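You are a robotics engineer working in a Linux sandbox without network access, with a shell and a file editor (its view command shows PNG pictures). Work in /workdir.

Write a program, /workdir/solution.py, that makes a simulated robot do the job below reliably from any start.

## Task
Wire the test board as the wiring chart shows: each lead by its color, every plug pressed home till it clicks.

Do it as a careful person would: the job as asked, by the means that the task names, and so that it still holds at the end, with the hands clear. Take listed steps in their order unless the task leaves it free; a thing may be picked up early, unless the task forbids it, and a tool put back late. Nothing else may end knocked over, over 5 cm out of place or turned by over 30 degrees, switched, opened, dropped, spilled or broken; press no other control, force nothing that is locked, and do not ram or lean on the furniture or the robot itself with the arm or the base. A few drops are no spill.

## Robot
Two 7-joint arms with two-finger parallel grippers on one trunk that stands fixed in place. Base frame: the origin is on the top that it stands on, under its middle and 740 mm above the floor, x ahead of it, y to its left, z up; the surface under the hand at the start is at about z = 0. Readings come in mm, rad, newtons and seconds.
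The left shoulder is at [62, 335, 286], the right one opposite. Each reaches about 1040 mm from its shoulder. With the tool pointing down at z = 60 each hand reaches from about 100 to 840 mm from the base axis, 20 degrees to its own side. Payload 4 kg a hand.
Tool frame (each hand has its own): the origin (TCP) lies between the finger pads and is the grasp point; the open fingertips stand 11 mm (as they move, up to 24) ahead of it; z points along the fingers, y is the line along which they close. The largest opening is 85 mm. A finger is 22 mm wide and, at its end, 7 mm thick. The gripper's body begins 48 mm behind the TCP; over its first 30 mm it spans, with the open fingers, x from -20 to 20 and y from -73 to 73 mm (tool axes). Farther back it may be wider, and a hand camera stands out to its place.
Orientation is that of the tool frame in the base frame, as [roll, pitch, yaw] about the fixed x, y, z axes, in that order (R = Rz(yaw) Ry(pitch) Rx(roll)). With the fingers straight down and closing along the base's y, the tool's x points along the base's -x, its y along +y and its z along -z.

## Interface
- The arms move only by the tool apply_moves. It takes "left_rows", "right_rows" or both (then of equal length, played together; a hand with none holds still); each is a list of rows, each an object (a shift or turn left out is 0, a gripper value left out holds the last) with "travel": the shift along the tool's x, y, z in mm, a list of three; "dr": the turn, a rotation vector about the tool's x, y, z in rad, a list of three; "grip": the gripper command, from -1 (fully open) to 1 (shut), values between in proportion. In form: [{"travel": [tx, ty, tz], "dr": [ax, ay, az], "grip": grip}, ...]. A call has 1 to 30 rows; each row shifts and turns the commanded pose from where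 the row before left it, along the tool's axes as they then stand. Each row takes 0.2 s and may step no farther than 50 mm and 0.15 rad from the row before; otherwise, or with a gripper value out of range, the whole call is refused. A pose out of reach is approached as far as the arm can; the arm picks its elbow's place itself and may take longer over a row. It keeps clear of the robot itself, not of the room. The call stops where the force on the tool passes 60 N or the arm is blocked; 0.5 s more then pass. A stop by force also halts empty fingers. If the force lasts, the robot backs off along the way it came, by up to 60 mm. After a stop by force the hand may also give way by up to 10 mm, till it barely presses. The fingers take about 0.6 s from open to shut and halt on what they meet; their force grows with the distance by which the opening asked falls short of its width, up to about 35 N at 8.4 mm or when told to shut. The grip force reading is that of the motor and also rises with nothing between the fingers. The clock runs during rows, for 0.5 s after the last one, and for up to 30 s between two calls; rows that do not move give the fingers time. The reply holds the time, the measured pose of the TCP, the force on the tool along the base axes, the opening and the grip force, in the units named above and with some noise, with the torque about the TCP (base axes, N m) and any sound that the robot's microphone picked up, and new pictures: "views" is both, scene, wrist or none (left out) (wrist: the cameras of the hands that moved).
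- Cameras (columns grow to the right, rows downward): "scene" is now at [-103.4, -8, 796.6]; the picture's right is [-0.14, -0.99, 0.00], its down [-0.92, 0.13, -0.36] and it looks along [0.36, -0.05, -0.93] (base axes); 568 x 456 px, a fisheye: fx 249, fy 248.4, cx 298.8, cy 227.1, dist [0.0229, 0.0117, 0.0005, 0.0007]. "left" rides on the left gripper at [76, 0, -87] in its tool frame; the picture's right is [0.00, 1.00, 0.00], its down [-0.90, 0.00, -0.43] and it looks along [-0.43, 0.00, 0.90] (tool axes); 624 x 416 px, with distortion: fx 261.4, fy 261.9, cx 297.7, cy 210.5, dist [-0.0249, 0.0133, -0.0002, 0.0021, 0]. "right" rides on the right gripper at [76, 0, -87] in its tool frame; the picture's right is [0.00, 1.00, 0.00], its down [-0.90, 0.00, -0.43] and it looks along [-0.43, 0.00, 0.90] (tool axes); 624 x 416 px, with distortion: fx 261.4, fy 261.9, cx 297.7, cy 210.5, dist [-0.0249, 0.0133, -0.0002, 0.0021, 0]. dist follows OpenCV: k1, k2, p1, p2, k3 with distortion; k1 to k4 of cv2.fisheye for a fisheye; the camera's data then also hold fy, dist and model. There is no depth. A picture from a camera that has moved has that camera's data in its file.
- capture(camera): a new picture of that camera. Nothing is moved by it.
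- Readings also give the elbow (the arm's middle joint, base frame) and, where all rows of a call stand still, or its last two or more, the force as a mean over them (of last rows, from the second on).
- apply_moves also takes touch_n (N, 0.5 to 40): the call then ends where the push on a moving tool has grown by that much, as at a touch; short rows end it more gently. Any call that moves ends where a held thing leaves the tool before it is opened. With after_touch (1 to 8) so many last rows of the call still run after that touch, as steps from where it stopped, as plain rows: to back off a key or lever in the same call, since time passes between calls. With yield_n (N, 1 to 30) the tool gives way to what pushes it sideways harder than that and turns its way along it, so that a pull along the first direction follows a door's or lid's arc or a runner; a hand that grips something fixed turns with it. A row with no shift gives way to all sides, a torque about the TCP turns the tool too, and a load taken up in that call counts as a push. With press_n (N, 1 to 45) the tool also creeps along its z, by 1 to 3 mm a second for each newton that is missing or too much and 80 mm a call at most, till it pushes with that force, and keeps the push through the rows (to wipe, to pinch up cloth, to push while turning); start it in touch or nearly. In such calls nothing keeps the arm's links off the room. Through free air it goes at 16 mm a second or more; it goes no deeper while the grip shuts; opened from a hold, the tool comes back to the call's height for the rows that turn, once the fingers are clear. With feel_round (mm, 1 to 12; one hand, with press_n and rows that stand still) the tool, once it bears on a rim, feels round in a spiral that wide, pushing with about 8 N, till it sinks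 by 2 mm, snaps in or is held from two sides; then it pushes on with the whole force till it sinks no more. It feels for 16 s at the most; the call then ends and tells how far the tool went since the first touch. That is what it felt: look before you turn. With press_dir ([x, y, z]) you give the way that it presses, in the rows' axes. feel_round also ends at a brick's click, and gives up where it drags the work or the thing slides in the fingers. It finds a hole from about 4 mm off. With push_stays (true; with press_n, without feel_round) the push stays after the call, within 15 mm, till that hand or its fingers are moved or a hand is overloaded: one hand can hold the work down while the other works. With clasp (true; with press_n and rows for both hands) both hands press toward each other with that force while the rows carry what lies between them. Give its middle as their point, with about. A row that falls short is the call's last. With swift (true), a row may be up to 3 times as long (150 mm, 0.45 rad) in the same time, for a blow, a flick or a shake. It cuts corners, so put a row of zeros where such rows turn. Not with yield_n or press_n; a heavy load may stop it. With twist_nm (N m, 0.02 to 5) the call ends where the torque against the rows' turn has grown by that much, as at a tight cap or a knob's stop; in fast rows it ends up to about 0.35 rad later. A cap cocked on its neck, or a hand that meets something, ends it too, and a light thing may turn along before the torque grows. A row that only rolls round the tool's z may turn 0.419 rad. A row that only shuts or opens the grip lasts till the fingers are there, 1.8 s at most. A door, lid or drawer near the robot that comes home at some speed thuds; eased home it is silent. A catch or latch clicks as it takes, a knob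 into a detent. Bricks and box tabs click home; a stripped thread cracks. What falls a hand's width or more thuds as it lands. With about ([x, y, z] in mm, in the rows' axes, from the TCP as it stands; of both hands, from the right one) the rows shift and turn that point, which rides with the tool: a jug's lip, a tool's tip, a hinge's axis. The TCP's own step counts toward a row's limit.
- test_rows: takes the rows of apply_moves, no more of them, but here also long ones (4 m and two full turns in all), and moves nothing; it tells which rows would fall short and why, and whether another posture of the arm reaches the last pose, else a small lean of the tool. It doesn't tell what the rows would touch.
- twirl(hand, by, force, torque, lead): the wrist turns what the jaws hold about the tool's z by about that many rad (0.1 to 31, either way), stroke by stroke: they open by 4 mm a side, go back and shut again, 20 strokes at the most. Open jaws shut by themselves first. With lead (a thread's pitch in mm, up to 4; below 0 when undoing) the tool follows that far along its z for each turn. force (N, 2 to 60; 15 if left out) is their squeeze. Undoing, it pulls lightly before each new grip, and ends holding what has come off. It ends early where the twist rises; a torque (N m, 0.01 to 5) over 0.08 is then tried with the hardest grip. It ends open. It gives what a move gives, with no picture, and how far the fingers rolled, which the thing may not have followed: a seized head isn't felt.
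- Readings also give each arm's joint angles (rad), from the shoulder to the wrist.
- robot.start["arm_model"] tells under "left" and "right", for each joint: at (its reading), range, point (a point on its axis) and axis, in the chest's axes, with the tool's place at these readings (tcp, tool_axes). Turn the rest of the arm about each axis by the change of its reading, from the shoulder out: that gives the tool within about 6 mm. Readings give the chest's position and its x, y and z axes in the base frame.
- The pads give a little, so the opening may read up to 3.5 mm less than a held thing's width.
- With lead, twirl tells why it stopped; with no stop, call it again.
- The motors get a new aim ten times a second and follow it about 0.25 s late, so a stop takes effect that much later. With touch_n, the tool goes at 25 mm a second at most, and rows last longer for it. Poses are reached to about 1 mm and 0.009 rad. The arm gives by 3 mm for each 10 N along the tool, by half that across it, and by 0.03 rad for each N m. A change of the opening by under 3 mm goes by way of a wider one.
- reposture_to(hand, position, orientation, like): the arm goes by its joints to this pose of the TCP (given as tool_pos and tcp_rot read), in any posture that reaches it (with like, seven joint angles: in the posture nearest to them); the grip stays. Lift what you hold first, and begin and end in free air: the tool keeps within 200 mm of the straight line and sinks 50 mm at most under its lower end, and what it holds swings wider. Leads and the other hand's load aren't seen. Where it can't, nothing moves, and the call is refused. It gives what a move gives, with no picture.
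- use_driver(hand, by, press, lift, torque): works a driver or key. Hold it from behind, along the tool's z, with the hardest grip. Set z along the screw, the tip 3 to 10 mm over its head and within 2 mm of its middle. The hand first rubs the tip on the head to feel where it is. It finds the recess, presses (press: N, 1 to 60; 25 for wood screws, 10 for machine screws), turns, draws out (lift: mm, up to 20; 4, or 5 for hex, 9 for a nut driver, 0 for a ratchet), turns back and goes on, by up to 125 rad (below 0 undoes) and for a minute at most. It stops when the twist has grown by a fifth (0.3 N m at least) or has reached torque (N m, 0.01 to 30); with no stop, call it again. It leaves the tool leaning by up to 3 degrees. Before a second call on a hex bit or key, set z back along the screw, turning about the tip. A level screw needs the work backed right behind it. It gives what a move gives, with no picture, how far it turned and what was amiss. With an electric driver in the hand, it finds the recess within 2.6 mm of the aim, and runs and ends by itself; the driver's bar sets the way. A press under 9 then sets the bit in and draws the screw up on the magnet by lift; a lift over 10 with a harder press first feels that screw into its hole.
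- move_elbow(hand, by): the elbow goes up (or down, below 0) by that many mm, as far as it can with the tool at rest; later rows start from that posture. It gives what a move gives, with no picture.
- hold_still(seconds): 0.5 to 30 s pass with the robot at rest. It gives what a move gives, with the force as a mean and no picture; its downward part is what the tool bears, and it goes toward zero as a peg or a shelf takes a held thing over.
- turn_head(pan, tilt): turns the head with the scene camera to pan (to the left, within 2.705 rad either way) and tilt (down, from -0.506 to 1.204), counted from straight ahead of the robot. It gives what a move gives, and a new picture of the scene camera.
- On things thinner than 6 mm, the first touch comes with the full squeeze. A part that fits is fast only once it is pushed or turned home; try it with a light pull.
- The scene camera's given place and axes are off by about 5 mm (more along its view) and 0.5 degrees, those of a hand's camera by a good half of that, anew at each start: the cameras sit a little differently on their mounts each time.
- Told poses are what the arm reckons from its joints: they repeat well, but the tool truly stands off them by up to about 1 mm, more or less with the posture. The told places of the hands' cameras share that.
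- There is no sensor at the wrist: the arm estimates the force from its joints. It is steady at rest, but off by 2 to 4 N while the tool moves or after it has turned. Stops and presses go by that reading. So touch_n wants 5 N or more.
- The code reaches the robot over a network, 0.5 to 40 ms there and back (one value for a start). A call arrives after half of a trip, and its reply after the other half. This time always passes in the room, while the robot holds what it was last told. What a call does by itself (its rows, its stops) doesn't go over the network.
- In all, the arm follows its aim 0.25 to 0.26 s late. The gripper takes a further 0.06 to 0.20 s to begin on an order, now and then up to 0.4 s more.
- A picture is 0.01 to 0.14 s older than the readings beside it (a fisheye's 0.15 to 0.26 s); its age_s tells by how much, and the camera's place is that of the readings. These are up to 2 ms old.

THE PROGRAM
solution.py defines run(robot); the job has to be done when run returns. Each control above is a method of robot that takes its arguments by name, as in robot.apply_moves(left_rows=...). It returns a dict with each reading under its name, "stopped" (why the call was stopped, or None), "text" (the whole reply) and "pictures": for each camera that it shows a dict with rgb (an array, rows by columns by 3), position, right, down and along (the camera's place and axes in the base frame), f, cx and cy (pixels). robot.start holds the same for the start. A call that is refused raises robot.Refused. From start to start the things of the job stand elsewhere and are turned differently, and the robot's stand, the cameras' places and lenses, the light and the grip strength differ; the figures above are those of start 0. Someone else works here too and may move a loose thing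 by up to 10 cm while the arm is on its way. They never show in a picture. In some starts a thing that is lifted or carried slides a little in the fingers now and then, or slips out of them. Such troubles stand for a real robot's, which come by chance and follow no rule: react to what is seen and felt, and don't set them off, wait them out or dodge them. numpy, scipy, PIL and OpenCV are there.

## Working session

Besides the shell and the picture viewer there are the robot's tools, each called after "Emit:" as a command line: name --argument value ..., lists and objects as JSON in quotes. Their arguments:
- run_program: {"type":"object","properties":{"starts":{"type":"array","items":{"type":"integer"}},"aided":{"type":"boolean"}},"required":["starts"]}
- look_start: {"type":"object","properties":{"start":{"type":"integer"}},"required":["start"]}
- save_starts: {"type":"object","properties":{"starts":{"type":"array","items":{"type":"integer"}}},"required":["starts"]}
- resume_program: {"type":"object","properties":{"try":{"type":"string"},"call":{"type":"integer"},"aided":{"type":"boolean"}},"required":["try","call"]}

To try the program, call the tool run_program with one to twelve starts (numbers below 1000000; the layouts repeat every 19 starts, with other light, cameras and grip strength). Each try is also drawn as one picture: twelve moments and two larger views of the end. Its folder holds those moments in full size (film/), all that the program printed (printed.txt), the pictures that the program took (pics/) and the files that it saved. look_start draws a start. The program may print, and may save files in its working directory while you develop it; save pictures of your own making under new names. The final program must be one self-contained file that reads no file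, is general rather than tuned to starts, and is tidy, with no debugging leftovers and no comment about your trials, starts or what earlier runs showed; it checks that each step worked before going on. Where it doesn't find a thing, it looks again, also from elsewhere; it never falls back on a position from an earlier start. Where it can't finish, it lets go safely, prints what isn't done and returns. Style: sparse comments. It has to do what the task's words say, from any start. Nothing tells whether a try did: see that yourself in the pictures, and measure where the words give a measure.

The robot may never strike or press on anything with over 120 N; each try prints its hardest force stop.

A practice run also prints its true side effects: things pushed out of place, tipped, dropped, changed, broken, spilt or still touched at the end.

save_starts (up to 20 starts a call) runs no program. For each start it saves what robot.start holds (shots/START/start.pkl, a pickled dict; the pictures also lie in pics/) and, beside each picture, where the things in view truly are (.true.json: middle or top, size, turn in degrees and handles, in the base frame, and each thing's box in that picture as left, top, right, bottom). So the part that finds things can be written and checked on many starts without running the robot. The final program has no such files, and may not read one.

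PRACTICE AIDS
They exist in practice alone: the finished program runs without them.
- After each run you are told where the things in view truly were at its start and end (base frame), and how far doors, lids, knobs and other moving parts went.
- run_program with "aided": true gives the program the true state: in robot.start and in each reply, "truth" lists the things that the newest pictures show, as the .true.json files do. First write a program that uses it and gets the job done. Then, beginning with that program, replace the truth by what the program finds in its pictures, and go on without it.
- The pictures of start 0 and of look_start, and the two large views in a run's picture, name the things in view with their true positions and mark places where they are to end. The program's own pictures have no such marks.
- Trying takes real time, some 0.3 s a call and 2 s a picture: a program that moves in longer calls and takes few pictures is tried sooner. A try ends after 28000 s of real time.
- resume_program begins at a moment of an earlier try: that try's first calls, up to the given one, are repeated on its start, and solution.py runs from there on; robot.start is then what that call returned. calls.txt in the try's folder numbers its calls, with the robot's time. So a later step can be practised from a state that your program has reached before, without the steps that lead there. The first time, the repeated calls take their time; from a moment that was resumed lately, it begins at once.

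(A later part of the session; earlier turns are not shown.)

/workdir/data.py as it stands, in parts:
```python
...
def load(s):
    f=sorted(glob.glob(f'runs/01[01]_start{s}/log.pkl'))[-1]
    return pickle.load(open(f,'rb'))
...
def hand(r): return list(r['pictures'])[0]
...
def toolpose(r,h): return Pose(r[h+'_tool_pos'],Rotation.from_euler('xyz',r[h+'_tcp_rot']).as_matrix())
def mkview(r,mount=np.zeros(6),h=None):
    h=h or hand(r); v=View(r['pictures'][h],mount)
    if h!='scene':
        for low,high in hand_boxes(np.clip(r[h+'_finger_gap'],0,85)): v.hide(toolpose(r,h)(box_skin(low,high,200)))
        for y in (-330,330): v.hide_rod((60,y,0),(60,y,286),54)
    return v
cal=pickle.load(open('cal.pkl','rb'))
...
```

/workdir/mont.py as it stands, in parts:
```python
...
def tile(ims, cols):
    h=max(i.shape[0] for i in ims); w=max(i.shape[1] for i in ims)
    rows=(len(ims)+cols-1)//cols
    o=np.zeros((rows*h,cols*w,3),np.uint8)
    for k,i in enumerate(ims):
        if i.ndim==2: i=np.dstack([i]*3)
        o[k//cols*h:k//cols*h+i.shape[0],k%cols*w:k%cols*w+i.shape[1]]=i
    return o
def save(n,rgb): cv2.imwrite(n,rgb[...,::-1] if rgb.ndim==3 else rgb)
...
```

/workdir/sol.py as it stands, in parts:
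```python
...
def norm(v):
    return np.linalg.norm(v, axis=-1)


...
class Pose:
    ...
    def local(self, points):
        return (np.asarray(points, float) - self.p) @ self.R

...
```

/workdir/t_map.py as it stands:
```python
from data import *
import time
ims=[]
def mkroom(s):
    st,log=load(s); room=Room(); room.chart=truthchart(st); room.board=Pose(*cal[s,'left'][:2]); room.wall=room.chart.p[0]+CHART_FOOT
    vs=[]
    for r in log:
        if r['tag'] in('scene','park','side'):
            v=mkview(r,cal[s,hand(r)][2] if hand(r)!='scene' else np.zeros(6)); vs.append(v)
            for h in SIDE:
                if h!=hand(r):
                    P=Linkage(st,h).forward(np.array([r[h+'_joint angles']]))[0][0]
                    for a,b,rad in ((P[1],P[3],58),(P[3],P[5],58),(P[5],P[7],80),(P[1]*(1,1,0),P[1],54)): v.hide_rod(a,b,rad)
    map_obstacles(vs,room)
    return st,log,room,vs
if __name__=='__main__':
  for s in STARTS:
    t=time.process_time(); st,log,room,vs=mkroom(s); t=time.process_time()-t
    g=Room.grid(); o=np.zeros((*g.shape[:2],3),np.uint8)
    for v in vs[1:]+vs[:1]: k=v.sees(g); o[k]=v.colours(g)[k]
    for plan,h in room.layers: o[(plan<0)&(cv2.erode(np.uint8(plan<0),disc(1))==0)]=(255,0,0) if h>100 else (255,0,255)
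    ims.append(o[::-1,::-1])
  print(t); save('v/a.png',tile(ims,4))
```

```bash
cd /workdir && cat data.py mont.py sv.py t_plan.py; ls runs | tail -20; ls runs/012_start3 runs/012_start3/film; grep -v '^ *$' runs/012_start3/printed.txt | cut -c1-220 | head -120
```

```text
import pickle,glob,numpy as np,cv2
from mont import tile,save
def load(s):
    f=sorted(glob.glob(f'runs/01[01]_start{s}/log.pkl'))[-1]
    return pickle.load(open(f,'rb'))
STARTS=[1,2,3,4,5,6,7,8,9,10,12,14]
def pic(r): return list(r['pictures'].values())[0]
def hand(r): return list(r['pictures'])[0]
from sol import *
np.set_printoptions(precision=2,suppress=True,linewidth=170)
def toolpose(r,h): return Pose(r[h+'_tool_pos'],Rotation.from_euler('xyz',r[h+'_tcp_rot']).as_matrix())
def mkview(r,mount=np.zeros(6),h=None):
    h=h or hand(r); v=View(r['pictures'][h],mount)
    if h!='scene':
        for low,high in hand_boxes(np.clip(r[h+'_finger_gap'],0,85)): v.hide(toolpose(r,h)(box_skin(low,high,200)))
        for y in (-330,330): v.hide_rod((60,y,0),(60,y,286),54)
    return v
cal=pickle.load(open('cal.pkl','rb'))
def truthplugs(st,log):
    P={}
    for r in [st]+log:
        for t in r.get('truth',[]):
            if 'plug' in t['name'] and not any(k[0]==t['name'] and norm(np.array(k[1])-t['centre'])<8 for k in P): P[(t['name'],tuple(t['centre']))]=t
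    return [(k[0].split()[0],Pose(t['centre'],turn(Z,t['yaw']-90))) for k,t in P.items()]
def truthchart(st):
    t=[t for t in st['truth'] if t['name']=='wiring chart'][0]
    return Pose(t['centre'][:2]+[0],turn(Z,t['yaw']+90))@Pose((-96.5,0,0))
import pickle, numpy as np, cv2
def tile(ims, cols):
    h=max(i.shape[0] for i in ims); w=max(i.shape[1] for i in ims)
    rows=(len(ims)+cols-1)//cols
    o=np.zeros((rows*h,cols*w,3),np.uint8)
    for k,i in enumerate(ims):
        if i.ndim==2: i=np.dstack([i]*3)
        o[k//cols*h:k//cols*h+i.shape[0],k%cols*w:k%cols*w+i.shape[1]]=i
    return o
def save(n,rgb): cv2.imwrite(n,rgb[...,::-1] if rgb.ndim==3 else rgb)
if __name__=='__main__':
  for g in range(0,20,6):
    ims=[]
    for s in range(g,min(20,g+6)):
        d=pickle.load(open(f'shots/{s}/start.pkl','rb'))
        im=d['pictures']['scene']['rgb'][40:320,110:470]
        im=cv2.resize(im,None,fx=1.8,fy=1.8,interpolation=cv2.INTER_CUBIC)
        cv2.putText(im,str(s),(5,25),0,1,(255,0,0),2)
        ims.append(im)
    save(f'v/sc{g}.png',tile(ims,3))
import sys,glob,cv2
from mont import *
out,scale,cols=sys.argv[1],float(sys.argv[2]),int(sys.argv[3])
ims=[]
for f in sys.argv[4:]:
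    im=cv2.resize(cv2.imread(f)[...,::-1],None,fx=scale,fy=scale,interpolation=cv2.INTER_CUBIC)
    cv2.putText(im,f.split('/')[-1][:-4],(5,20),0,.6,(255,0,255),2); ims.append(im)
save('v/'+out+'.png',tile(ims,cols))
from data import *
from t_map import mkroom
import time
class Rb: pass
for s in STARTS:
    st,log,room,vs=mkroom(s); rb=Rb(); rb.start=st; job=Job(rb); job.room.__dict__.update(room.__dict__); room=job.room
    job.link.readings.update(log[0])
    for a in job.arms: a.board=room.board
    W=dict(blue=('INTAKE MOTOR','PORT 5'),white=('BUMP SWITCH','PORT 8'),red=('POWER','BATTERY'),yellow=('LEFT MOTOR','PORT 2'),green=('RIGHT MOTOR','PORT 3'))
    out=[];t=time.process_time()
    for c in W:
        for P,name in zip([P for k,P in truthplugs(st,log) if k==c],W[c]):
            arm=job.arm_for(P.p)
            views=[mkview(r,cal[s,hand(r)][2]) for r in log if r['tag']==c]
            P=fit_plug(views,[matte(v,c,1.3) for v in views],c,P,lambda Q:np.r_[lying(Q)*5,Q.p[2]-7])
            p=plan_grasp(arm,c,P,views,name)
            if p is None: out.append(c[0]+':NONE'); continue
            hold=grasp(next(grip_frames(P))[0],c,*p[2])[1]
            n=sum(len(arm.postures(q[0],q[2],q[3],q[5])[0])>0 for q,_ in stations(arm,hold))
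            out.append(f'{c[0]}:{p[0]:.1f}/b{p[1]:.1f}/{p[2][0]*p[2][1]}/{p[2][2]:.0f}/{p[3]}/s{n}/i{len(list(insertions(arm,name,hold.straightened())))}')
            room.seated[name]=c
    print(s,*out,round(time.process_time()-t))
006_start0
007_start0
008_start0
009_start10
009_start6
010_start1
010_start10
010_start2
010_start6
011_start12
011_start14
011_start3
011_start4
011_start5
011_start7
011_start8
011_start9
012_start0
012_start3
012_start8
runs/012_start3:
calls.txt
film
film.png
log.pkl
pics
printed.txt
solution.py

runs/012_start3/film:
00_0s.png
01_34s.png
02_60s.png
03_113s.png
04_167s.png
05_240s.png
06_305s.png
07_420s.png
08_579s.png
09_754s.png
10_838s.png
11_903s.png
[92 #45] {'red': ('BATTERY', 'POWER'), 'yellow': ('LEFT MOTOR', 'PORT 2'), 'green': ('RIGHT MOTOR', 'PORT 3'), 'blue': ('INTAKE MOTOR', 'PORT 5'), 'white': ('BUMP SWITCH', 'PORT 8')} [(array([359.3, -20.6,  -0.1]), array
{'red': [[179.0, -227.0, 8.0], [172.0, -268.0, 8.0], [239.0, 439.0, 10.0], [242.0, 468.0, 7.0]], 'yellow': [[218.0, 129.0, 10.0], [200.0, 166.0, 11.0]], 'green': [[212.0, -130.0, 7.0], [216.0, -172.0, 8.0], [228.0, 536.0
[113 #50] inspect blue ['0.95 [262.2 320.7   6.5] h-18 [0. 0. 1.]', '0.95 [248.8 281.    7. ] h-19 [0. 0. 1.]']
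[113 #50]  plans left INTAKE MOTOR ['2.0 b0.0 (46, 1, 1.3, True) 32', '1.8 b0.0 (46, 1, 1.3, True) 32']
[117 #53]  hover 1.00 [249.1 280.8   6.8] h-18 [ 0. -0.  1.] ([248.0, 282.0, 7.0], -19.0, 90)
[123 #57]  held gap 16.0 [-5.4  0.  21.8] 44.0 tilt 90 true [-4.2 -0.2 23. ] 90 -108.0
[129 #60]  station [ 58.  112.7  71.4] -90
    [-0.3 -1.5 -0.7] 10.9    [-1.3 -3.2  0. ] 10.3    [-0.6 -3.8  0.9] 11.0    [-0.7 -3.9  0.9] 10.7[139 #70]  held gap 16.0 [-7.4  0.  20.6] 8.0 tilt 32 true [-6.9 -0.1 22.3] 49 180.0
[147 #73]  held gap 16.0 [-7.4  0.  20.6] 8.0 tilt 0 true [-6.1  0.1 22.6] 17 91.0
[150 #75]   push [ 0.1  0.1 13.1] [0.2 1.7 1.3] None stopped in row 7 (left hand): the force on the tool changed 
[156 #76]   push [-4.9  0.5  7. ] [0.9 0.8 0.6] None stopped in row 5 (left hand): it sank and bears again, or is
[158 #77]   push [-4.1  0.4  6. ] [-0.6  2.9 20.2] None 
[162 #78]   push [-4.7  0.2  4.2] [-1.7  3.2 16.1] None 
[168 #79]   push [ 1.1  0.3 -1.4] [ 5.7  3.6 20.7] snap 
[169 #80]   push [ 1.3  0.3 -1.4] [ 6.6  3.5 18.7] None 
[172 #82] SEATED ('INTAKE MOTOR', 'blue')
[178 #87] inspect blue ['0.95 [335.1 245.9  10.1] h-39 [-0.2  0.2  1. ]']
[178 #87]  plans left PORT 5 ['1.8 b0.0 (46, 1, 1.3, True) 32']
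[190 #91]  hover 0.97 [335.6 246.3  10.8] h-39 [-0.2  0.1  1. ] ([335.0, 248.0, 11.0], -40.0, 79)
[196 #95]  held gap 16.3 [-5.4  0.  21.8] 44.0 tilt 79 true [-4.6 -0.1 22. ] 80 -129.0
[202 #98]  station [17.3 42.  68.4] 0
    [ 3.7  0.9 -0.9] 10.3    [ 4.6  1.4 -1.6] 10.7    [ 5.2  1.3 -1.7] 10.5    [ 5.2  0.  -1.2] 10.9[212 #108]  held gap 16.0 [-7.4  0.  20.6] 8.0 tilt 32 true [-7.3  0.2 22.1] 36 -90.0
[217 #111]  held gap 16.0 [-7.4  0.  20.6] 8.0 tilt 0 true [-7.1  0.1 21.5] 4 -89.0
[220 #113]   push [1.6 0.5 4.7] [ 2.  -0.5 -2.3] None stopped in row 10 (left hand): the force on the tool changed
[228 #114]   push [ 0.8  0.5 -0.1] [0.1 1.2 2.1] snap stopped in row 5 (left hand): it sank and bears again, or is
[229 #115]   push [ 0.8  0.5 -0.2] [-4.1  4.7 16.7] None 
[232 #117] SEATED ('PORT 5', 'blue')
[254 #126] inspect white ['0.80 [ 162.  -368.5   11.5] h-37 [ 0.3 -0.   1. ]', '0.62 [ 139.3 -403.3    7.6] h152 [-0.  -0.1  1. ]']
[254 #126]  plans right BUMP SWITCH ['1.5 b0.0 (46, 1, 1.3, True) 32']
[258 #129]  hover 0.78 [ 162.2 -368.3   11.3] h-37 [0.3 0.  1. ] ([161.0, -369.0, 7.0], -38.0, 90)
[263 #133]  held gap 16.0 [-5.4  0.  21.8] 44.0 tilt 106 true [-8.8  0.2 24.6] 90 -128.0
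[269 #136]  station [ -20.7 -165.    71.4] 0
    [-1.5 -1.6 -1.7] 10.9    [-0.8 -2.3 -2.3] 10.8    [-0.9 -1.3 -2.8] 10.7    [-0.9 -0.6 -1.8] 10.2[280 #146]  held gap 16.0 [-7.4  0.  20.6] 8.0 tilt 32 true [-9.5 -0.5 24.3] 52 -90.0
[285 #150]  held gap 16.0 [-7.4  0.  20.6] 8.0 tilt 0 true [-9.3 -0.6 23.6] 20 -90.0
[288 #152]   push [ 2.  -1.1 10.9] [ 1.6 -1.   0.3] None stopped in row 8 (right hand): the force on the tool changed
[305 #153]   push [-1.8 -1.9  7.5] [-4.  11.6  7.4] None 
[307 #154]   push [-2.4 -2.   7.1] [-9.3  9.5 21.4] None 
[311 #155]   push [-1.7 -1.9  5.4] [-4.7 11.5 17.8] None 
[316 #156]   push [-5.8 -2.2  1.7] [-14.4  11.1  21.3] snap 
[317 #157]   push [-5.9 -2.2  1.3] [-14.1  12.3  19.7] None 
[321 #159] SEATED ('BUMP SWITCH', 'white')
[341 #169] inspect white ['0.31 [318.4 429.2  26.7] h65 [0.  0.1 1. ]']
[356 #177] inspect white ['0.64 [ 316.5 -304.8   10.4] h22 [-0.1 -0.1  1. ]']
[356 #177]  plans right PORT 8 ['2.2 b0.4 (46, 1, 1.3, True) 32']
[366 #181]  hover 0.60 [ 315.8 -306.7   10.1] h28 [-0.2  0.2  1. ] ([315.0, -307.0, 10.0], 116.0, 79)
[372 #185]  held gap 14.1 [-5.4  0.  21.8] 44.0 tilt 80 true [-4.9 -0.  22.3] 84 16.0
[378 #188]  station [ 19.  -63.   67.4] 0
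    [ 3.3 -1.2 -0.3] 10.3    [ 5.  -1.7 -2.4] 10.8    [ 7.5 -0.3 -1.6] 10.7    [ 6.6  0.2 -0.4] 10.7[389 #198]  held gap 14.1 [-7.4  0.  20.6] 8.0 tilt 32 true [-7.  -0.4 20.7] 57 0.0
[397 #202]  held gap 14.1 [-7.4  0.  20.6] 8.0 tilt 0 true [-8.  -1.3 20.7] 25 -90.0
[400 #204]   push [ 0.3 -0.3 11.6] [-0.6  0.3  2.8] None stopped in row 8 (right hand): the force on the tool changed
[409 #205]   push [-1.6 -8.5  4.8] [ 0.7 -0.6  0.8] None stopped in row 5 (right hand): it sank and bears again, or i
[411 #206]   push [-1.3 -7.1  3. ] [-2.1 -0.6 17.2] None 
[415 #207]   push [-1.7 -8.1  1.9] [-3.3 -3.7 19.6] None 
[420 #208]   push [-1.1 -2.4 -3.8] [-3.3  4.2 17.9] None 
[427 #209]   push [-1.6 -6.3 -1.9] [-1.8 -2.7 20.8] snap 
[428 #210]   push [-1.6 -6.3 -1.9] [-1.1 -2.7 18.5] None 
[431 #212] SEATED ('PORT 8', 'white')
[446 #219] inspect red ['0.97 [ 172.7 -266.1    5.3] h-10 [ 0. -0.  1.]', '0.97 [ 179.9 -224.5    6.1] h-10 [ 0. -0.  1.]', '0.42 [ 187.9 -265.9    7.8] h-168 [-0.1  0.   1. ]']
[446 #219]  plans right POWER ['1.0 b0.0 (46, 1, 1.3, True) 32', '1.1 b0.0 (46, 1, 1.3, True) 32']
[452 #223]  hover 1.00 [ 179.8 -224.3    6.2] h-10 [ 0. -0.  1.] ([178.0, -226.0, 7.0], -10.0, 90)
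[458 #227]  held gap 16.3 [-5.4  0.  21.8] 44.0 tilt 90 true [-4.6 -0.7 23.3] 90 -101.0
[463 #230]  station [ -23.6 -137.    69.7] 0
    [-0.2  0.9  1.5] 10.8    [2.1 1.1 0.5] 10.6    [2.6 1.9 0.9] 10.4    [2.6 1.  1.6] 10.9[474 #240]  held gap 16.0 [-7.4  0.  20.6] 8.0 tilt 32 true [-6.4 -1.  23. ] 44 -90.0
[479 #244]  held gap 16.0 [-7.4  0.  20.6] 8.0 tilt 0 true [-6.6 -0.4 22.5] 12 -60.0
[482 #246]   push [1.2 1.6 8.2] [-0.6  2.7 -3.2] None stopped in row 8 (right hand): the force on the tool changed
[495 #247]   push [-2.8 -0.9  2.1] [ 0.5 -0.6 -0.6] snap stopped in row 5 (right hand): it sank and bears again, or i
[496 #248]   push [-2.7 -0.9  2.1] [-2.3 -3.6 17.7] None 
[499 #250] SEATED ('POWER', 'red')
[521 #261] inspect red ['0.38 [225.2 461.   11.8] h-105 [ 0.1 -0.3  1. ]', '0.35 [235.9 470.1   9.6] h12 [ 0.  -0.1  1. ]', '0.35 [240.3 440.4   8.4] h8 [ 0.  -0.2  1. ]', '0.34 [254.  457.5  13.9] h-92 [0.1 0.3 1. ]']
[528 #265] inspect red ['0.41 [253.5 462.2  10.5] h117 [0.  0.1 1. ]', '0.39 [247.4 442.1   7.5] h-146 [-0.  -0.1  1. ]', '0.38 [228.  445.1   7.2] h-52 [-0. -0.  1.]', '0.36 [228.8 466.2   7.6] h45 [ 0.  -0.1  1. ]']
[545 #273] inspect red ['0.94 [ 274.3 -245.5   10.5] h32 [-0.4 -0.   0.9]']
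[545 #273]  plans right BATTERY ['2.7 b0.0 (54, 1, 1.3, True) 26']
[550 #276]  hover 1.00 [ 274.1 -245.4   10.3] h31 [-0.4 -0.   0.9] ([272.0, -246.0, 11.0], 30.0, 65)
[555 #280]  held gap 16.0 [-6.5  0.  20.8] 36.0 tilt 68 true [-4.3  0.6 21.3] 65 -59.0
[561 #284]  station [ 99.4 -39.   68.8] 0
    [ 1.7 -0.9  0.9] 10.4    [ 3.3 -1.3  0.5] 10.8    [ 4.9 -1.7  1.7] 10.3    [ 3.5 -0.8 -0.5] 10.5[572 #294]  held gap 16.0 [-7.9  0.  19.8] 8.0 tilt 32 true [-5.3 -0.1 20.5] 46 -89.0
[576 #297]  held gap 16.0 [-7.9  0.  19.8] 8.0 tilt 0 true [-5.1 -0.9 20.1] 14 -60.0
[579 #299]   push [ 0.  -0.6 11.3] [-0.9 -1.5  0.4] None stopped in row 7 (right hand): the force on the tool changed
[596 #300]   push [2.4 1.3 6.8] [7.9 0.5 6. ] None 
[598 #301]   push [2.  0.9 4.7] [ 2.1 -3.  19.1] None 
[602 #302]   push [2.1 1.2 4.3] [ 3.4 -1.6 16.5] None 
[606 #303]   push [0.8 0.4 4. ] [-2.4 -4.6 20.4] None 
[613 #304]   push [1.2 0.6 3.3] [ 1.  -2.8 21. ] None 
[616 #305]   push [0.9 0.4 3.1] [ 0.9 -5.2 20. ] snap 
[618 #306]   push [0.9 0.4 3.2] [ 1.3 -4.8 17.8] None 
[621 #308] SEATED ('BATTERY', 'red')
[650 #322] inspect yellow ['0.96 [215.7 130.    8.8] h26 [-0.   0.2  1. ]', '0.92 [197.9 167.3   6.7] h24 [0. 0. 1.]']
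[650 #322]  plans left LEFT MOTOR ['1.5 b0.0 (38, 1, 1.3, True) 32', '1.3 b0.0 (46, 1, 1.3, True) 32']
[656 #325]  hover 1.00 [215.6 129.2   7. ] h25 [0.  0.1 1. ] ([214.0, 129.0, 7.0], 25.0, 90)
[662 #329]  held gap 16.0 [-4.1  0.  22.4] 52.0 tilt 90 true [-3.1  0.6 23.6] 90 -65.0
[668 #332]  station [-22.4 163.   70.9] 0
    [ 5.5  1.3 -0.4] 11.0    [ 5.4  1.9 -1.5] 10.6    [ 4.7  2.5 -2.2] 11.2    [ 4.9  0.8 -1.3] 11.2[679 #342]  held gap 16.0 [-6.5  0.  21.2] 8.0 tilt 32 true [-7.6 -0.  23.2] 33 -90.0
[683 #345]  held gap 16.0 [-6.5  0.  21.2] 8.0 tilt 0 true [-7.3 -0.2 23. ] 1 -90.0
[686 #347]   push [-0.3  0.5  5.9] [ 0.1 -1.  -2.9] None stopped in row 10 (left hand): the force on the tool changed
[692 #348]   push [-0.1  0.6  1. ] [1.  0.  1.6] snap stopped in row 5 (left hand): it sank and bears again, or is
[693 #349]   push [-0.1  0.6  1. ] [-1.7  2.9 18.1] None 
[696 #351] SEATED ('LEFT MOTOR', 'yellow')
[705 #358] inspect yellow ['0.97 [229.  172.4   9. ] h-4 [-0.1 -0.   1. ]', '0.43 [241.5 168.3  11.4] h155 [ 0.1 -0.1  1. ]']
[705 #358]  plans left PORT 2 ['1.6 b0.0 (38, 1, 1.3, True) 32']
[712 #363]  hover 0.99 [229.1 172.9  10.3] h-4 [-0.1  0.   1. ] ([228.0, 173.0, 11.0], -53.0, 79)
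[717 #367]  held gap 14.1 [-4.1  0.  22.4] 52.0 tilt 85 true [-3.5 -0.  22.1] 78 173.0
[731 #372]  station [-89.3  42.   66.8] -180
    [-1.3  1.6 -0.7] 10.2    [-4.1  1.1 -2.6] 10.6    [-4.3 -0.6 -1.9] 11.0    [-4.   1.7  0.3] 10.8[741 #382]  held gap 14.1 [-6.5  0.  21.2] 8.0 tilt 32 true [-6.8 -0.1 21.7] 41 0.0
[747 #386]  held gap 14.1 [-6.5  0.  21.2] 8.0 tilt 0 true [-7.3 -0.5 21.2] 9 90.0
[750 #388]   push [-0.  -0.9 10.8] [ 2.1 -0.7  1.6] None stopped in row 8 (left hand): the force on the tool changed 
[753 #389]   push [ 0.7 -1.7 -0.2] [1.3 0.2 0.5] snap stopped in row 5 (left hand): it sank and bears again, or is
[754 #390]   push [ 0.6 -1.8 -0.2] [-1.6  2.4 17.5] None 
[758 #392] SEATED ('PORT 2', 'yellow')
!! [765 #394] reposture_to None pop, thud []
[783 #401] inspect green ['0.92 [ 214.7 -179.8    6.5] h17 [-0. -0.  1.]', '0.91 [ 210.6 -129.    10.9] h-0 [-0.1 -0.   1. ]']
[783 #401]  plans right RIGHT MOTOR ['2.2 b0.0 (38, 1, 1.3, True) 32', '1.8 b0.0 (46, 1, 1.3, True) 32']
[791 #405]  hover 1.00 [ 209.4 -129.     7.2] h1 [ 0.  -0.1  1. ] ([206.0, -130.0, 7.0], 0.0, 90)
[796 #409]  held gap 16.0 [-5.4  0.  21.8] 44.0 tilt 90 true [-2.8  0.  24.2] 90 -89.0
[802 #412]  station [ -20.7 -165.    71.4] 0
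    [ 1.8  0.3 -1. ] 10.8    [ 3.8  0.7 -1.2] 10.6    [ 4.1 -1.4 -0.7] 11.1    [ 3.3 -0.8 -0.4] 10.5[813 #422]  held gap 16.0 [-7.4  0.  20.6] 8.0 tilt 32 true [-5.8 -0.8 23.8] 47 -90.0
[817 #425]  held gap 16.0 [-7.4  0.  20.6] 8.0 tilt 0 true [-5.8 -1.2 23.7] 15 -90.0
[820 #427]   push [-0.1  0.4 14.8] [ 1.1 -0.3  0.7] None stopped in row 6 (right hand): the force on the tool changed
[823 #428]   push [2.2 0.1 8.3] [ 0.3 -1.2 -1.3] None stopped in row 5 (right hand): it sank and bears again, or i
[825 #429]   push [1.6 0.1 6.8] [-6.5 -3.7 17.7] None 
[828 #430]   push [2.3 0.1 1.7] [-4.4 -2.1 15.6] snap 
```

```bash
cd /workdir && cat > lg.py <<'E'
import pickle,sys,cv2,numpy as np
from mont import tile,save
def L(run): return pickle.load(open(f'runs/{run}/log.pkl','rb'))
def show(out,items,cols=3,scale=1.0):
    ims=[]
    for r in items:
        for h,p in r['pictures'].items():
            im=cv2.resize(np.ascontiguousarray(p['rgb']).astype(np.uint8),None,fx=scale,fy=scale,interpolation=cv2.INTER_CUBIC)
            cv2.putText(im,f"{r['n']} {r['tag']} {h}",(5,20),0,.6,(255,0,255),2); ims.append(im)
    save('v/'+out+'.png',tile(ims,cols))
if __name__=='__main__':
    out,scale,cols=sys.argv[1],float(sys.argv[2]),int(sys.argv[3]); items=[]
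    for a in sys.argv[4:]:
        run,sel=a.split(':'); st,log=L(run)
        for s in sel.split(','):
            if '-' in s: lo,hi=map(int,s.split('-')); items+=[r for r in log if lo<=r['n']<=hi]
            else: items+=[r for r in log if r['tag']==s or str(r['n'])==s]
    show(out,items,cols,scale); print([(r['n'],r['tag']) for r in items])
E
python3 lg.py a 0.85 3 012_start3:382-398 012_start8:218-236; sed -n 385,397p runs/012_start3/calls.txt | cut -c1-400; sed -n 225,234p runs/012_start8/calls.txt | cut -c1-400
```

```text
[(383, 'held'), (387, 'held'), (393, 'seated'), (398, ''), (220, 'held'), (224, 'held'), (230, 'seated'), (232, ''), (234, 'inspect')]
385 745.9 s reposture_to
386 747.2 s apply_moves
387 748.0 s apply_moves
388 750.2 s apply_moves
389 753.1 s apply_moves
390 754.2 s apply_moves
391 756.1 s apply_moves
392 757.8 s apply_moves
393 758.5 s apply_moves
394 764.8 s reposture_to
395 771.1 s reposture_to
396 774.2 s reposture_to
397 776.7 s reposture_to
225 427.9 s apply_moves
226 435.7 s apply_moves
227 436.9 s apply_moves
228 438.6 s apply_moves
229 440.4 s apply_moves
230 441.1 s apply_moves
231 444.0 s reposture_to
232 444.7 s apply_moves
233 449.3 s reposture_to
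234 450.0 s apply_moves
```

View /workdir/v/a.png

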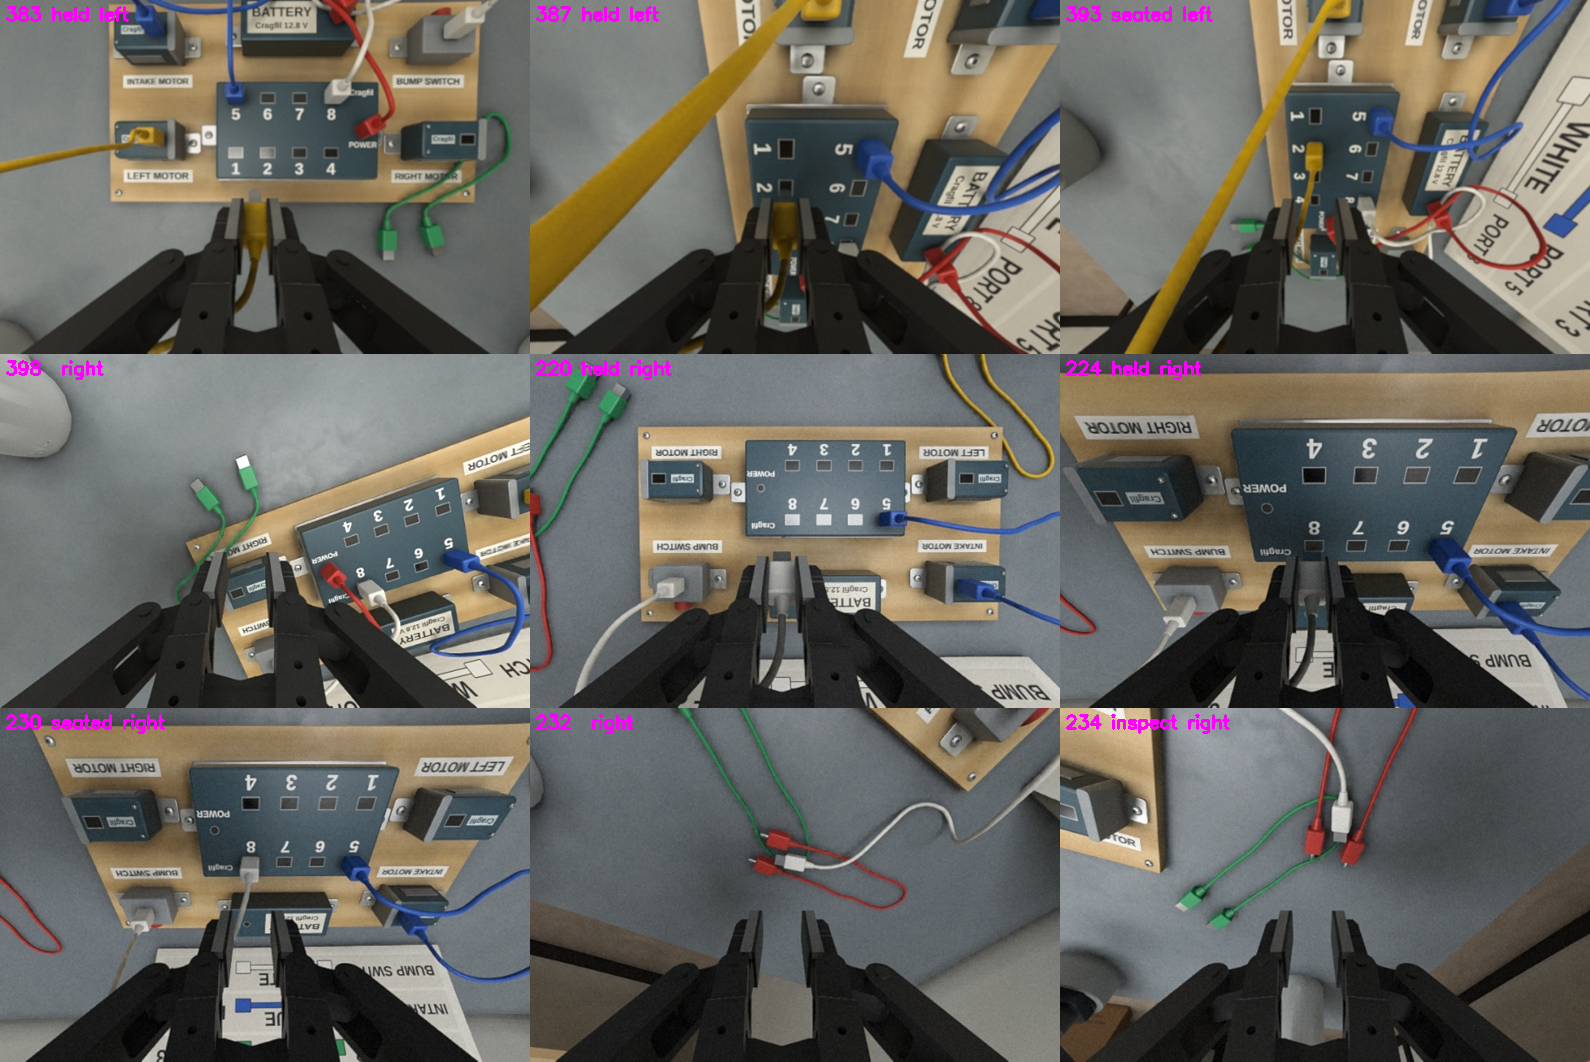

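```bash
cd /workdir && cat > t_h.py <<'E'
from lg import *
from sol import *
ims=[]
for run in ['012_start3','012_start8']:
    st,log=L(run)
    H=[r for r in log if r['tag']=='held']
    for r in H[:27]:
        h=list(r['pictures'])[0]; p=r['pictures'][h]
        cx,cy=int(p['cx']),int(p['cy'])
        im=cv2.resize(np.ascontiguousarray(p['rgb'][cy-5:cy+115,cx-28:cx+28]).astype(np.uint8),None,fx=3,fy=3,interpolation=cv2.INTER_CUBIC)
        c=[t for t in r['truth'] if t['name']==r['hold'][0]+' plug']; t=min(c,key=lambda t:norm(np.array(t['centre'])-r[h+'_tool_pos']))
        cv2.putText(im,f"{r['n']} {t['tilt']}",(3,15),0,.5,(255,0,255),1); ims.append(im)
save('v/a.png',tile(ims[:27],9))
r=log[-1]
for t in r['truth']: print(t)
E
python3 t_h.py | cut -c1-260
```

```text
{'name': 'red lead', 'centre': [411.0, 6.0, 68.0], 'corners': [[324.0, 16.0, 75.0], [324.0, 16.0, 75.0], [442.0, -29.0, 27.0], [452.0, 41.0, 94.0]], 'top_z': 100.0}
{'name': 'red plug', 'centre': [432.0, 42.0, 56.0], 'size': [16.0, 14.0, 44.0], 'yaw': 120.0, 'tilt': 0, 'foot_top_z': [35.0, 78.0]}
{'name': 'red plug', 'centre': [324.0, 16.0, 54.0], 'size': [16.0, 14.0, 44.0], 'yaw': -61.0, 'tilt': 0, 'foot_top_z': [33.0, 76.0]}
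{'name': 'yellow lead', 'centre': [254.0, 159.0, 86.0], 'corners': [[182.0, 149.0, 62.0], [302.0, 109.0, 80.0], [315.0, 217.0, 78.0], [184.0, 152.0, 72.0]], 'top_z': 109.0}
{'name': 'yellow plug', 'centre': [302.0, 109.0, 53.0], 'size': [16.0, 14.0, 47.0], 'yaw': -90.0, 'tilt': 0, 'foot_top_z': [29.0, 76.0]}
{'name': 'yellow plug', 'centre': [315.0, 217.0, 56.0], 'size': [16.0, 14.0, 47.0], 'yaw': 89.0, 'tilt': 0, 'foot_top_z': [32.0, 79.0]}
{'name': 'green lead', 'centre': [358.0, 9.0, 97.0], 'corners': [[302.0, 79.0, 95.0], [315.0, -83.0, 78.0], [413.0, 7.0, 108.0], [412.0, 23.0, 106.0]], 'top_z': 109.0}
{'name': 'green plug', 'centre': [315.0, -83.0, 56.0], 'size': [16.0, 14.0, 47.0], 'yaw': -90.0, 'tilt': 0, 'foot_top_z': [32.0, 79.0]}
{'name': 'green plug', 'centre': [302.0, 78.0, 53.0], 'size': [16.0, 14.0, 47.0], 'yaw': 89.0, 'tilt': 1, 'foot_top_z': [30.0, 77.0]}
{'name': 'blue lead', 'centre': [381.0, 239.0, 96.0], 'corners': [[357.0, 303.0, 78.0], [355.0, 140.0, 75.0], [356.0, 141.0, 85.0], [410.0, 283.0, 115.0]], 'top_z': 119.0}
{'name': 'blue plug', 'centre': [355.0, 140.0, 53.0], 'size': [16.0, 14.0, 47.0], 'yaw': -90.0, 'tilt': 1, 'foot_top_z': [29.0, 76.0]}
{'name': 'blue plug', 'centre': [420.0, 217.0, 56.0], 'size': [16.0, 14.0, 47.0], 'yaw': -90.0, 'tilt': 1, 'foot_top_z': [32.0, 80.0]}
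{'name': 'white lead', 'centre': [408.0, -82.0, 55.0], 'corners': [[375.0, -156.0, 8.0], [375.0, -156.0, 8.0], [420.0, -23.0, 62.0], [417.0, -22.0, 50.0]], 'top_z': 98.0}
{'name': 'white plug', 'centre': [420.0, -70.0, 50.0], 'size': [16.0, 14.0, 47.0], 'yaw': -89.0, 'tilt': 3, 'foot_top_z': [26.0, 74.0]}
{'name': 'white plug', 'centre': [372.0, -179.0, 8.0], 'size': [16.0, 14.0, 47.0], 'yaw': 26.0, 'tilt': 90, 'foot_top_z': [0.0, 16.0]}
{'name': 'red gear', 'centre': [240.0, 555.0, 6.0], 'size': [54.0, 54.0, 12.0], 'yaw': 97.0, 'tilt': 0, 'foot_top_z': [0.0, 12.0]}
```

View /workdir/v/a.png

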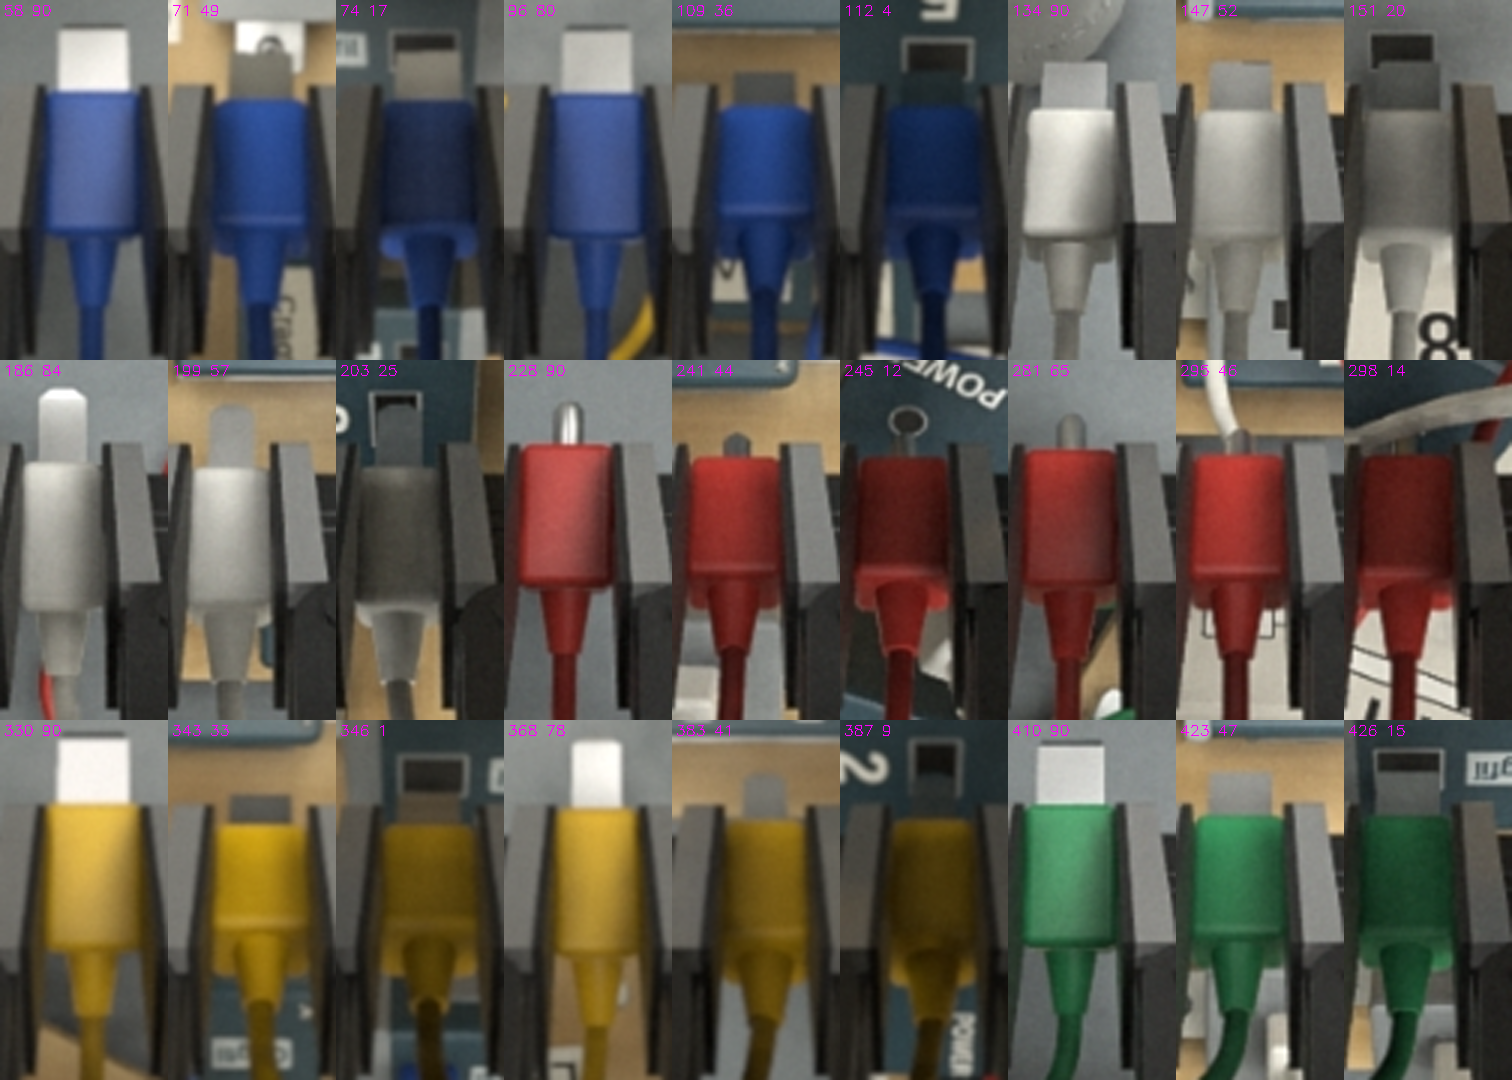

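View /workdir/runs/012_start8/film.png

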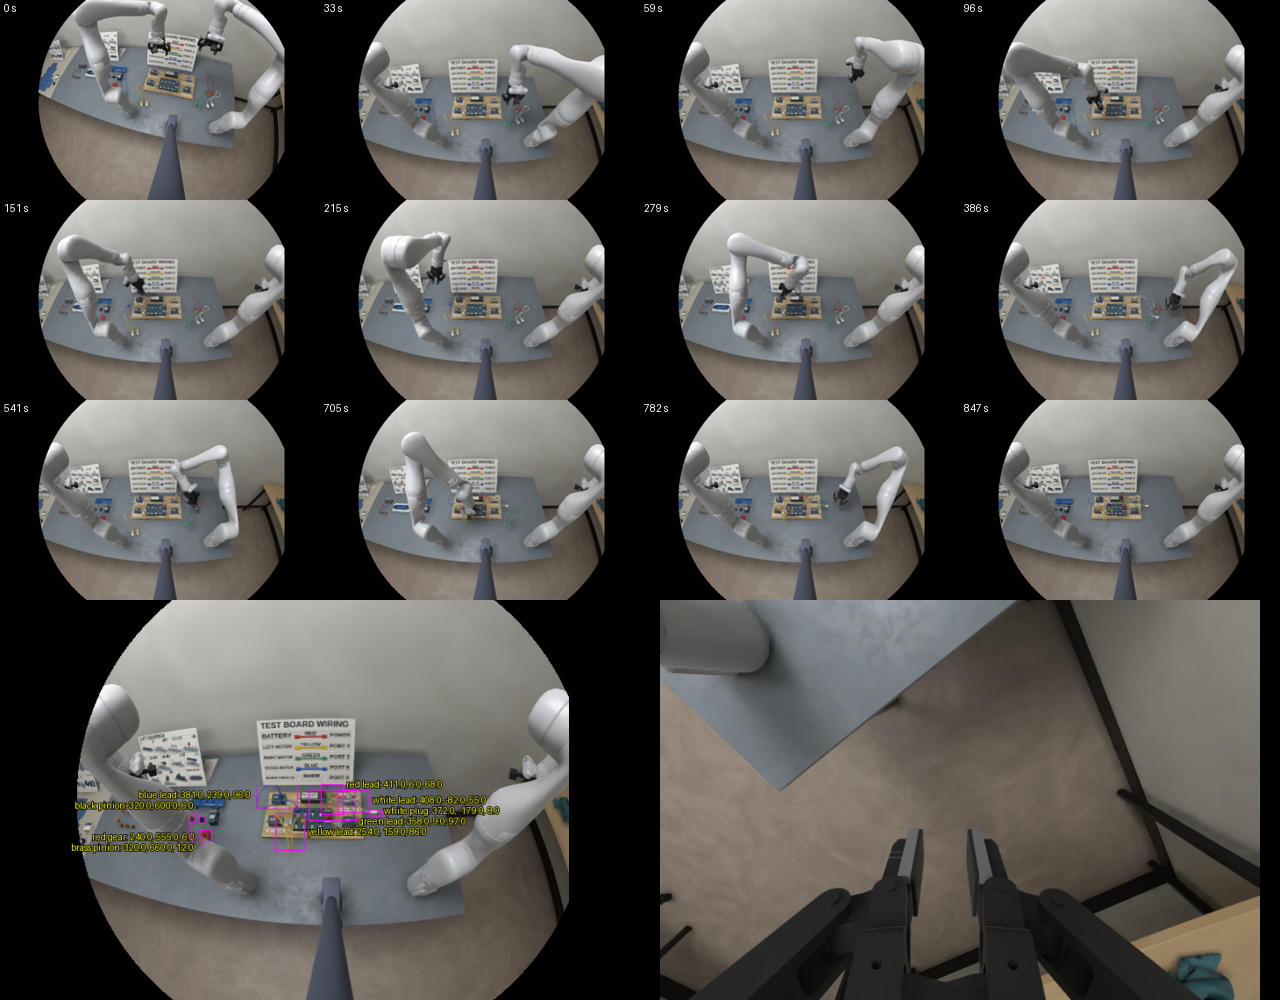

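```bash
cd /workdir && cat > hd.py <<'E'
from lg import *
from data import mkview,toolpose,hand
from sol import *
np.set_printoptions(precision=1,suppress=True,linewidth=200)
def calof(log): return [r for r in log if 'cal' in r][0]['cal']
def tplug(r,c,near):
    c=[t for t in r.get('truth',[]) if t['name']==c+' plug']
    return min(c,key=lambda t:norm(np.array(t['centre'])-near)) if c else None
def helds(runs):
    for run in runs:
        st,log=L(run); cal=calof(log)
        for r in log:
            if r['tag']=='held':
                h=hand(r); T=toolpose(r,h); t=tplug(r,r['hold'][0],T.p)
                if t is None or norm(T.local(t['centre']))>45: continue
                lean=np.degrees(np.arctan2(T.R[2,0],-T.R[2,2]))
                yield run,r,mkview(r,cal[h][2]),T,T.local(t['centre']),t['tilt'],lean
E
cat > t_h.py <<'E'
from hd import *
R=['012_start0','012_start3','012_start8']
for run in R:
    st,log=L(run); tops={}
    for r in log:
        if r['tag'] in('inspect','hover','end'):
            for t in r.get('truth',[]):
                if 'lead' in t['name']: tops.setdefault(t['name'],[]).append(int(t['top_z']))
    print(run,{k:sorted(set(v))[-3:] for k,v in tops.items()})
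    print([(t['name'][0],t['centre'],t['tilt']) for t in log[-1]['truth'] if 'plug' in t['name']])
k=0
for run,r,v,T,m,tilt,lean in helds(R):
    if r['hold'][2]>10: print(); print(run[-1],r['hold'][0][0],r['hold'][4],end=' ')
    print(f"| {r['n']} {(m-r['hold'][1])[[0,2]]} {tilt-lean-r['hold'][2]:.0f}",end=' ')
E
python3 t_h.py; grep -h station runs/012_start{0,3,8}/printed.txt | cut -d']' -f2- | tr '\n' ';'
```

```text
012_start0 {'red lead': [101, 102, 107], 'yellow lead': [7, 114], 'green lead': [7, 101, 117], 'blue lead': [17, 97, 104], 'white lead': [98, 159, 169]}
[('r', [324.0, -84.0, 54.0], 0), ('y', [315.0, 117.0, 56.0], 0), ('y', [308.0, 200.0, 10.0], 78), ('g', [315.0, -182.0, 56.0], 1), ('g', [301.0, -22.0, 53.0], 2), ('b', [419.0, 117.0, 56.0], 2), ('b', [355.0, 40.0, 53.0], 0), ('w', [420.0, -170.0, 49.0], 1), ('w', [355.0, -53.0, 53.0], 0)]
012_start3 {'red lead': [117, 121, 132], 'yellow lead': [27, 116, 118], 'green lead': [28, 100, 128], 'blue lead': [7, 101, 102], 'white lead': [99, 211, 215]}
[('r', [325.0, -84.0, 55.0], 2), ('r', [431.0, -58.0, 60.0], 3), ('y', [337.0, 296.0, 11.0], 84), ('y', [315.0, 118.0, 56.0], 3), ('g', [315.0, -183.0, 56.0], 1), ('g', [303.0, -22.0, 53.0], 2), ('b', [355.0, 40.0, 53.0], 0), ('b', [419.0, 117.0, 56.0], 1), ('w', [420.0, -169.0, 50.0], 1), ('w', [355.0, -53.0, 56.0], 2)]
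012_start8 {'red lead': [7, 100, 114], 'yellow lead': [7, 102, 109], 'green lead': [7, 105, 109], 'blue lead': [7, 115, 119], 'white lead': [94, 97, 98]}
[('r', [432.0, 42.0, 56.0], 0), ('r', [324.0, 16.0, 54.0], 0), ('y', [302.0, 109.0, 53.0], 0), ('y', [315.0, 217.0, 56.0], 0), ('g', [315.0, -83.0, 56.0], 0), ('g', [302.0, 78.0, 53.0], 1), ('b', [355.0, 140.0, 53.0], 1), ('b', [420.0, 217.0, 56.0], 1), ('w', [420.0, -70.0, 50.0], 3), ('w', [372.0, -179.0, 8.0], 90)]

0 b True | 59 [1.6 1.7] 1 | 71 [0.4 2.4] 3 | 74 [0.5 2.6] 3 
0 b True | 103 [ 3.5 -0.3] -12 | 118 [3.  1.6] -4 | 121 [3.4 1.4] 4 
0 w True | 143 [ 0.6 -0.5] -0 | 156 [0.4 0.2] 1 | 160 [0.7 0.2] 1 
0 w False | 202 [-3.9  1.9] -17 | 215 [-2.2  2.2] 12 | 219 [-2.5  2.6] 12 
0 r True | 241 [-0.1 -1. ] -0 | 254 [-0.2 -0.4] 1 | 258 [-0.5  0.3] 1 
0 r True | 286 [ 0.3 -3.1] -11 | 300 [ 1.2 -0.8] 10 | 303 [ 1.3 -0.4] 11 
0 y True | 326 [3.6 2.4] 1 | 339 [1.5 4.7] 0 | 342 [1.5 3.4] 1 
0 g True | 380 [1.  1.1] -0 | 393 [-0.1  1.3] -1 | 396 [-0.2  0.8] 1 
0 g True | 417 [2.3 0.2] 1 | 431 [0.8 1.5] 1 | 435 [0.6 1.3] 0 
3 b True | 58 [1.2 1.3] -0 | 71 [0.5 1.7] 17 | 74 [1.3 1.9] 17 
3 b True | 96 [0.8 0.2] 1 | 109 [0.1 1.4] 4 | 112 [0.3 0.8] 4 
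3 w True | 134 [-3.3  2.8] -16 | 147 [-2.1  3.7] 20 | 151 [-1.9  3. ] 20 
3 w False | 186 [0.5 0.5] 4 | 199 [0.4 0. ] 25 | 203 [-0.6  0.1] 25 
3 r True | 228 [0.8 1.5] -0 | 241 [0.9 2.3] 12 | 245 [0.8 1.8] 12 
3 r True | 281 [2.1 0.5] -3 | 295 [2.6 0.7] 14 | 298 [2.8 0.3] 14 
3 y True | 330 [1.  1.2] 0 | 343 [-1.1  2. ] 1 | 346 [-0.8  1.8] 1 
3 y False | 368 [ 0.6 -0.3] -7 | 383 [-0.3  0.5] 9 | 387 [-0.8  0. ] 9 
3 g True | 410 [2.6 2.4] -0 | 423 [1.6 3.2] 15 | 426 [1.6 3. ] 15 
3 g True | 450 [2.9 2.7] -6 | 464 [2.6 3.9] 10 | 468 [1.8 3.9] 10 
8 b True | 65 [ 0.7 -0.4] -0 | 78 [0.2 0.6] 10 | 82 [1.  0.1] 10 
8 b False | 130 [ 1.4 -1.5] -7 | 144 [-0.6 -0. ] 5 | 148 [-0.2 -0.7] 5 
8 w True | 169 [0.5 0.1] 0 | 182 [0.4 1.3] 3 | 186 [0.4 1. ] 4 
8 w True | 207 [ 1.4 -0. ] -2 | 220 [1.8 0.1] 4 | 224 [0.8 0.2] 4 
8 r True | 243 [1.1 1.1] 0 | 256 [-0.8  2. ] -2 | 260 [-1.3  2.5] 1 
8 r True | 287 [ 1.7 -1.9] -8 | 300 [ 2.9 -0.3] 3 | 303 [ 3.3 -1. ] 3 
8 y True | 324 [0.8 0.4] -0 | 337 [0.1 0.8] -1 | 341 [-0.5  0.9] 1 
8 y True | 361 [0.5 0.5] -0 | 376 [0.6 2. ] 1 | 380 [0.7 1.6] 1 
8 g True | 401 [2.9 3.1] -0 | 414 [-0.1  4.6] -3 | 417 [0.5 4.6] 3 
8 g False | 436 [3.4 1. ] -0 | 451 [-0.1  2. ] -9 | 455 [0.1 2.5] 9   station [-43.  112.7  71.4] -90;  station [ 82.6 149.   70.9] 0;  station [ -20.7 -165.    71.4] 0;  station [ -5.  -87.   67.4] -90;  station [ -23.6 -137.    69.7] 0;  station [ 94.5 -39.   67.3] 0;  station [-20.7 163.   71.4] 0;  station [ -20.7 -165.    71.4] 0;  station [98.6 19.5 69.9] 0;  station [ 58.  112.7  71.4] -90;  station [17.3 42.  68.4] 0;  station [ -20.7 -165.    71.4] 0;  station [ 19.  -63.   67.4] 0;  station [ -23.6 -137.    69.7] 0;  station [ 99.4 -39.   68.8] 0;  station [-22.4 163.   70.9] 0;  station [-89.3  42.   66.8] -180;  station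 [ -20.7 -165.    71.4] 0;  station [100.3  19.5  70.4] 0;  station [ 58.  112.7  71.4] -90;  station [-5.  84.1 66. ] 90;  station [ -20.7 -165.    71.4] 0;  station [ 17.3 -42.   68.4] 0;  station [ -28.4 -151.    71.1] 0;  station [ 97.4 -39.   68.7] 0;  station [-43.  185.3  71.4] 90;  station [100.3  39.   70.4] 0;  station [ -20.7 -165.    71.4] 0;  station [ -47.  -114.7   69.8] 90;
```

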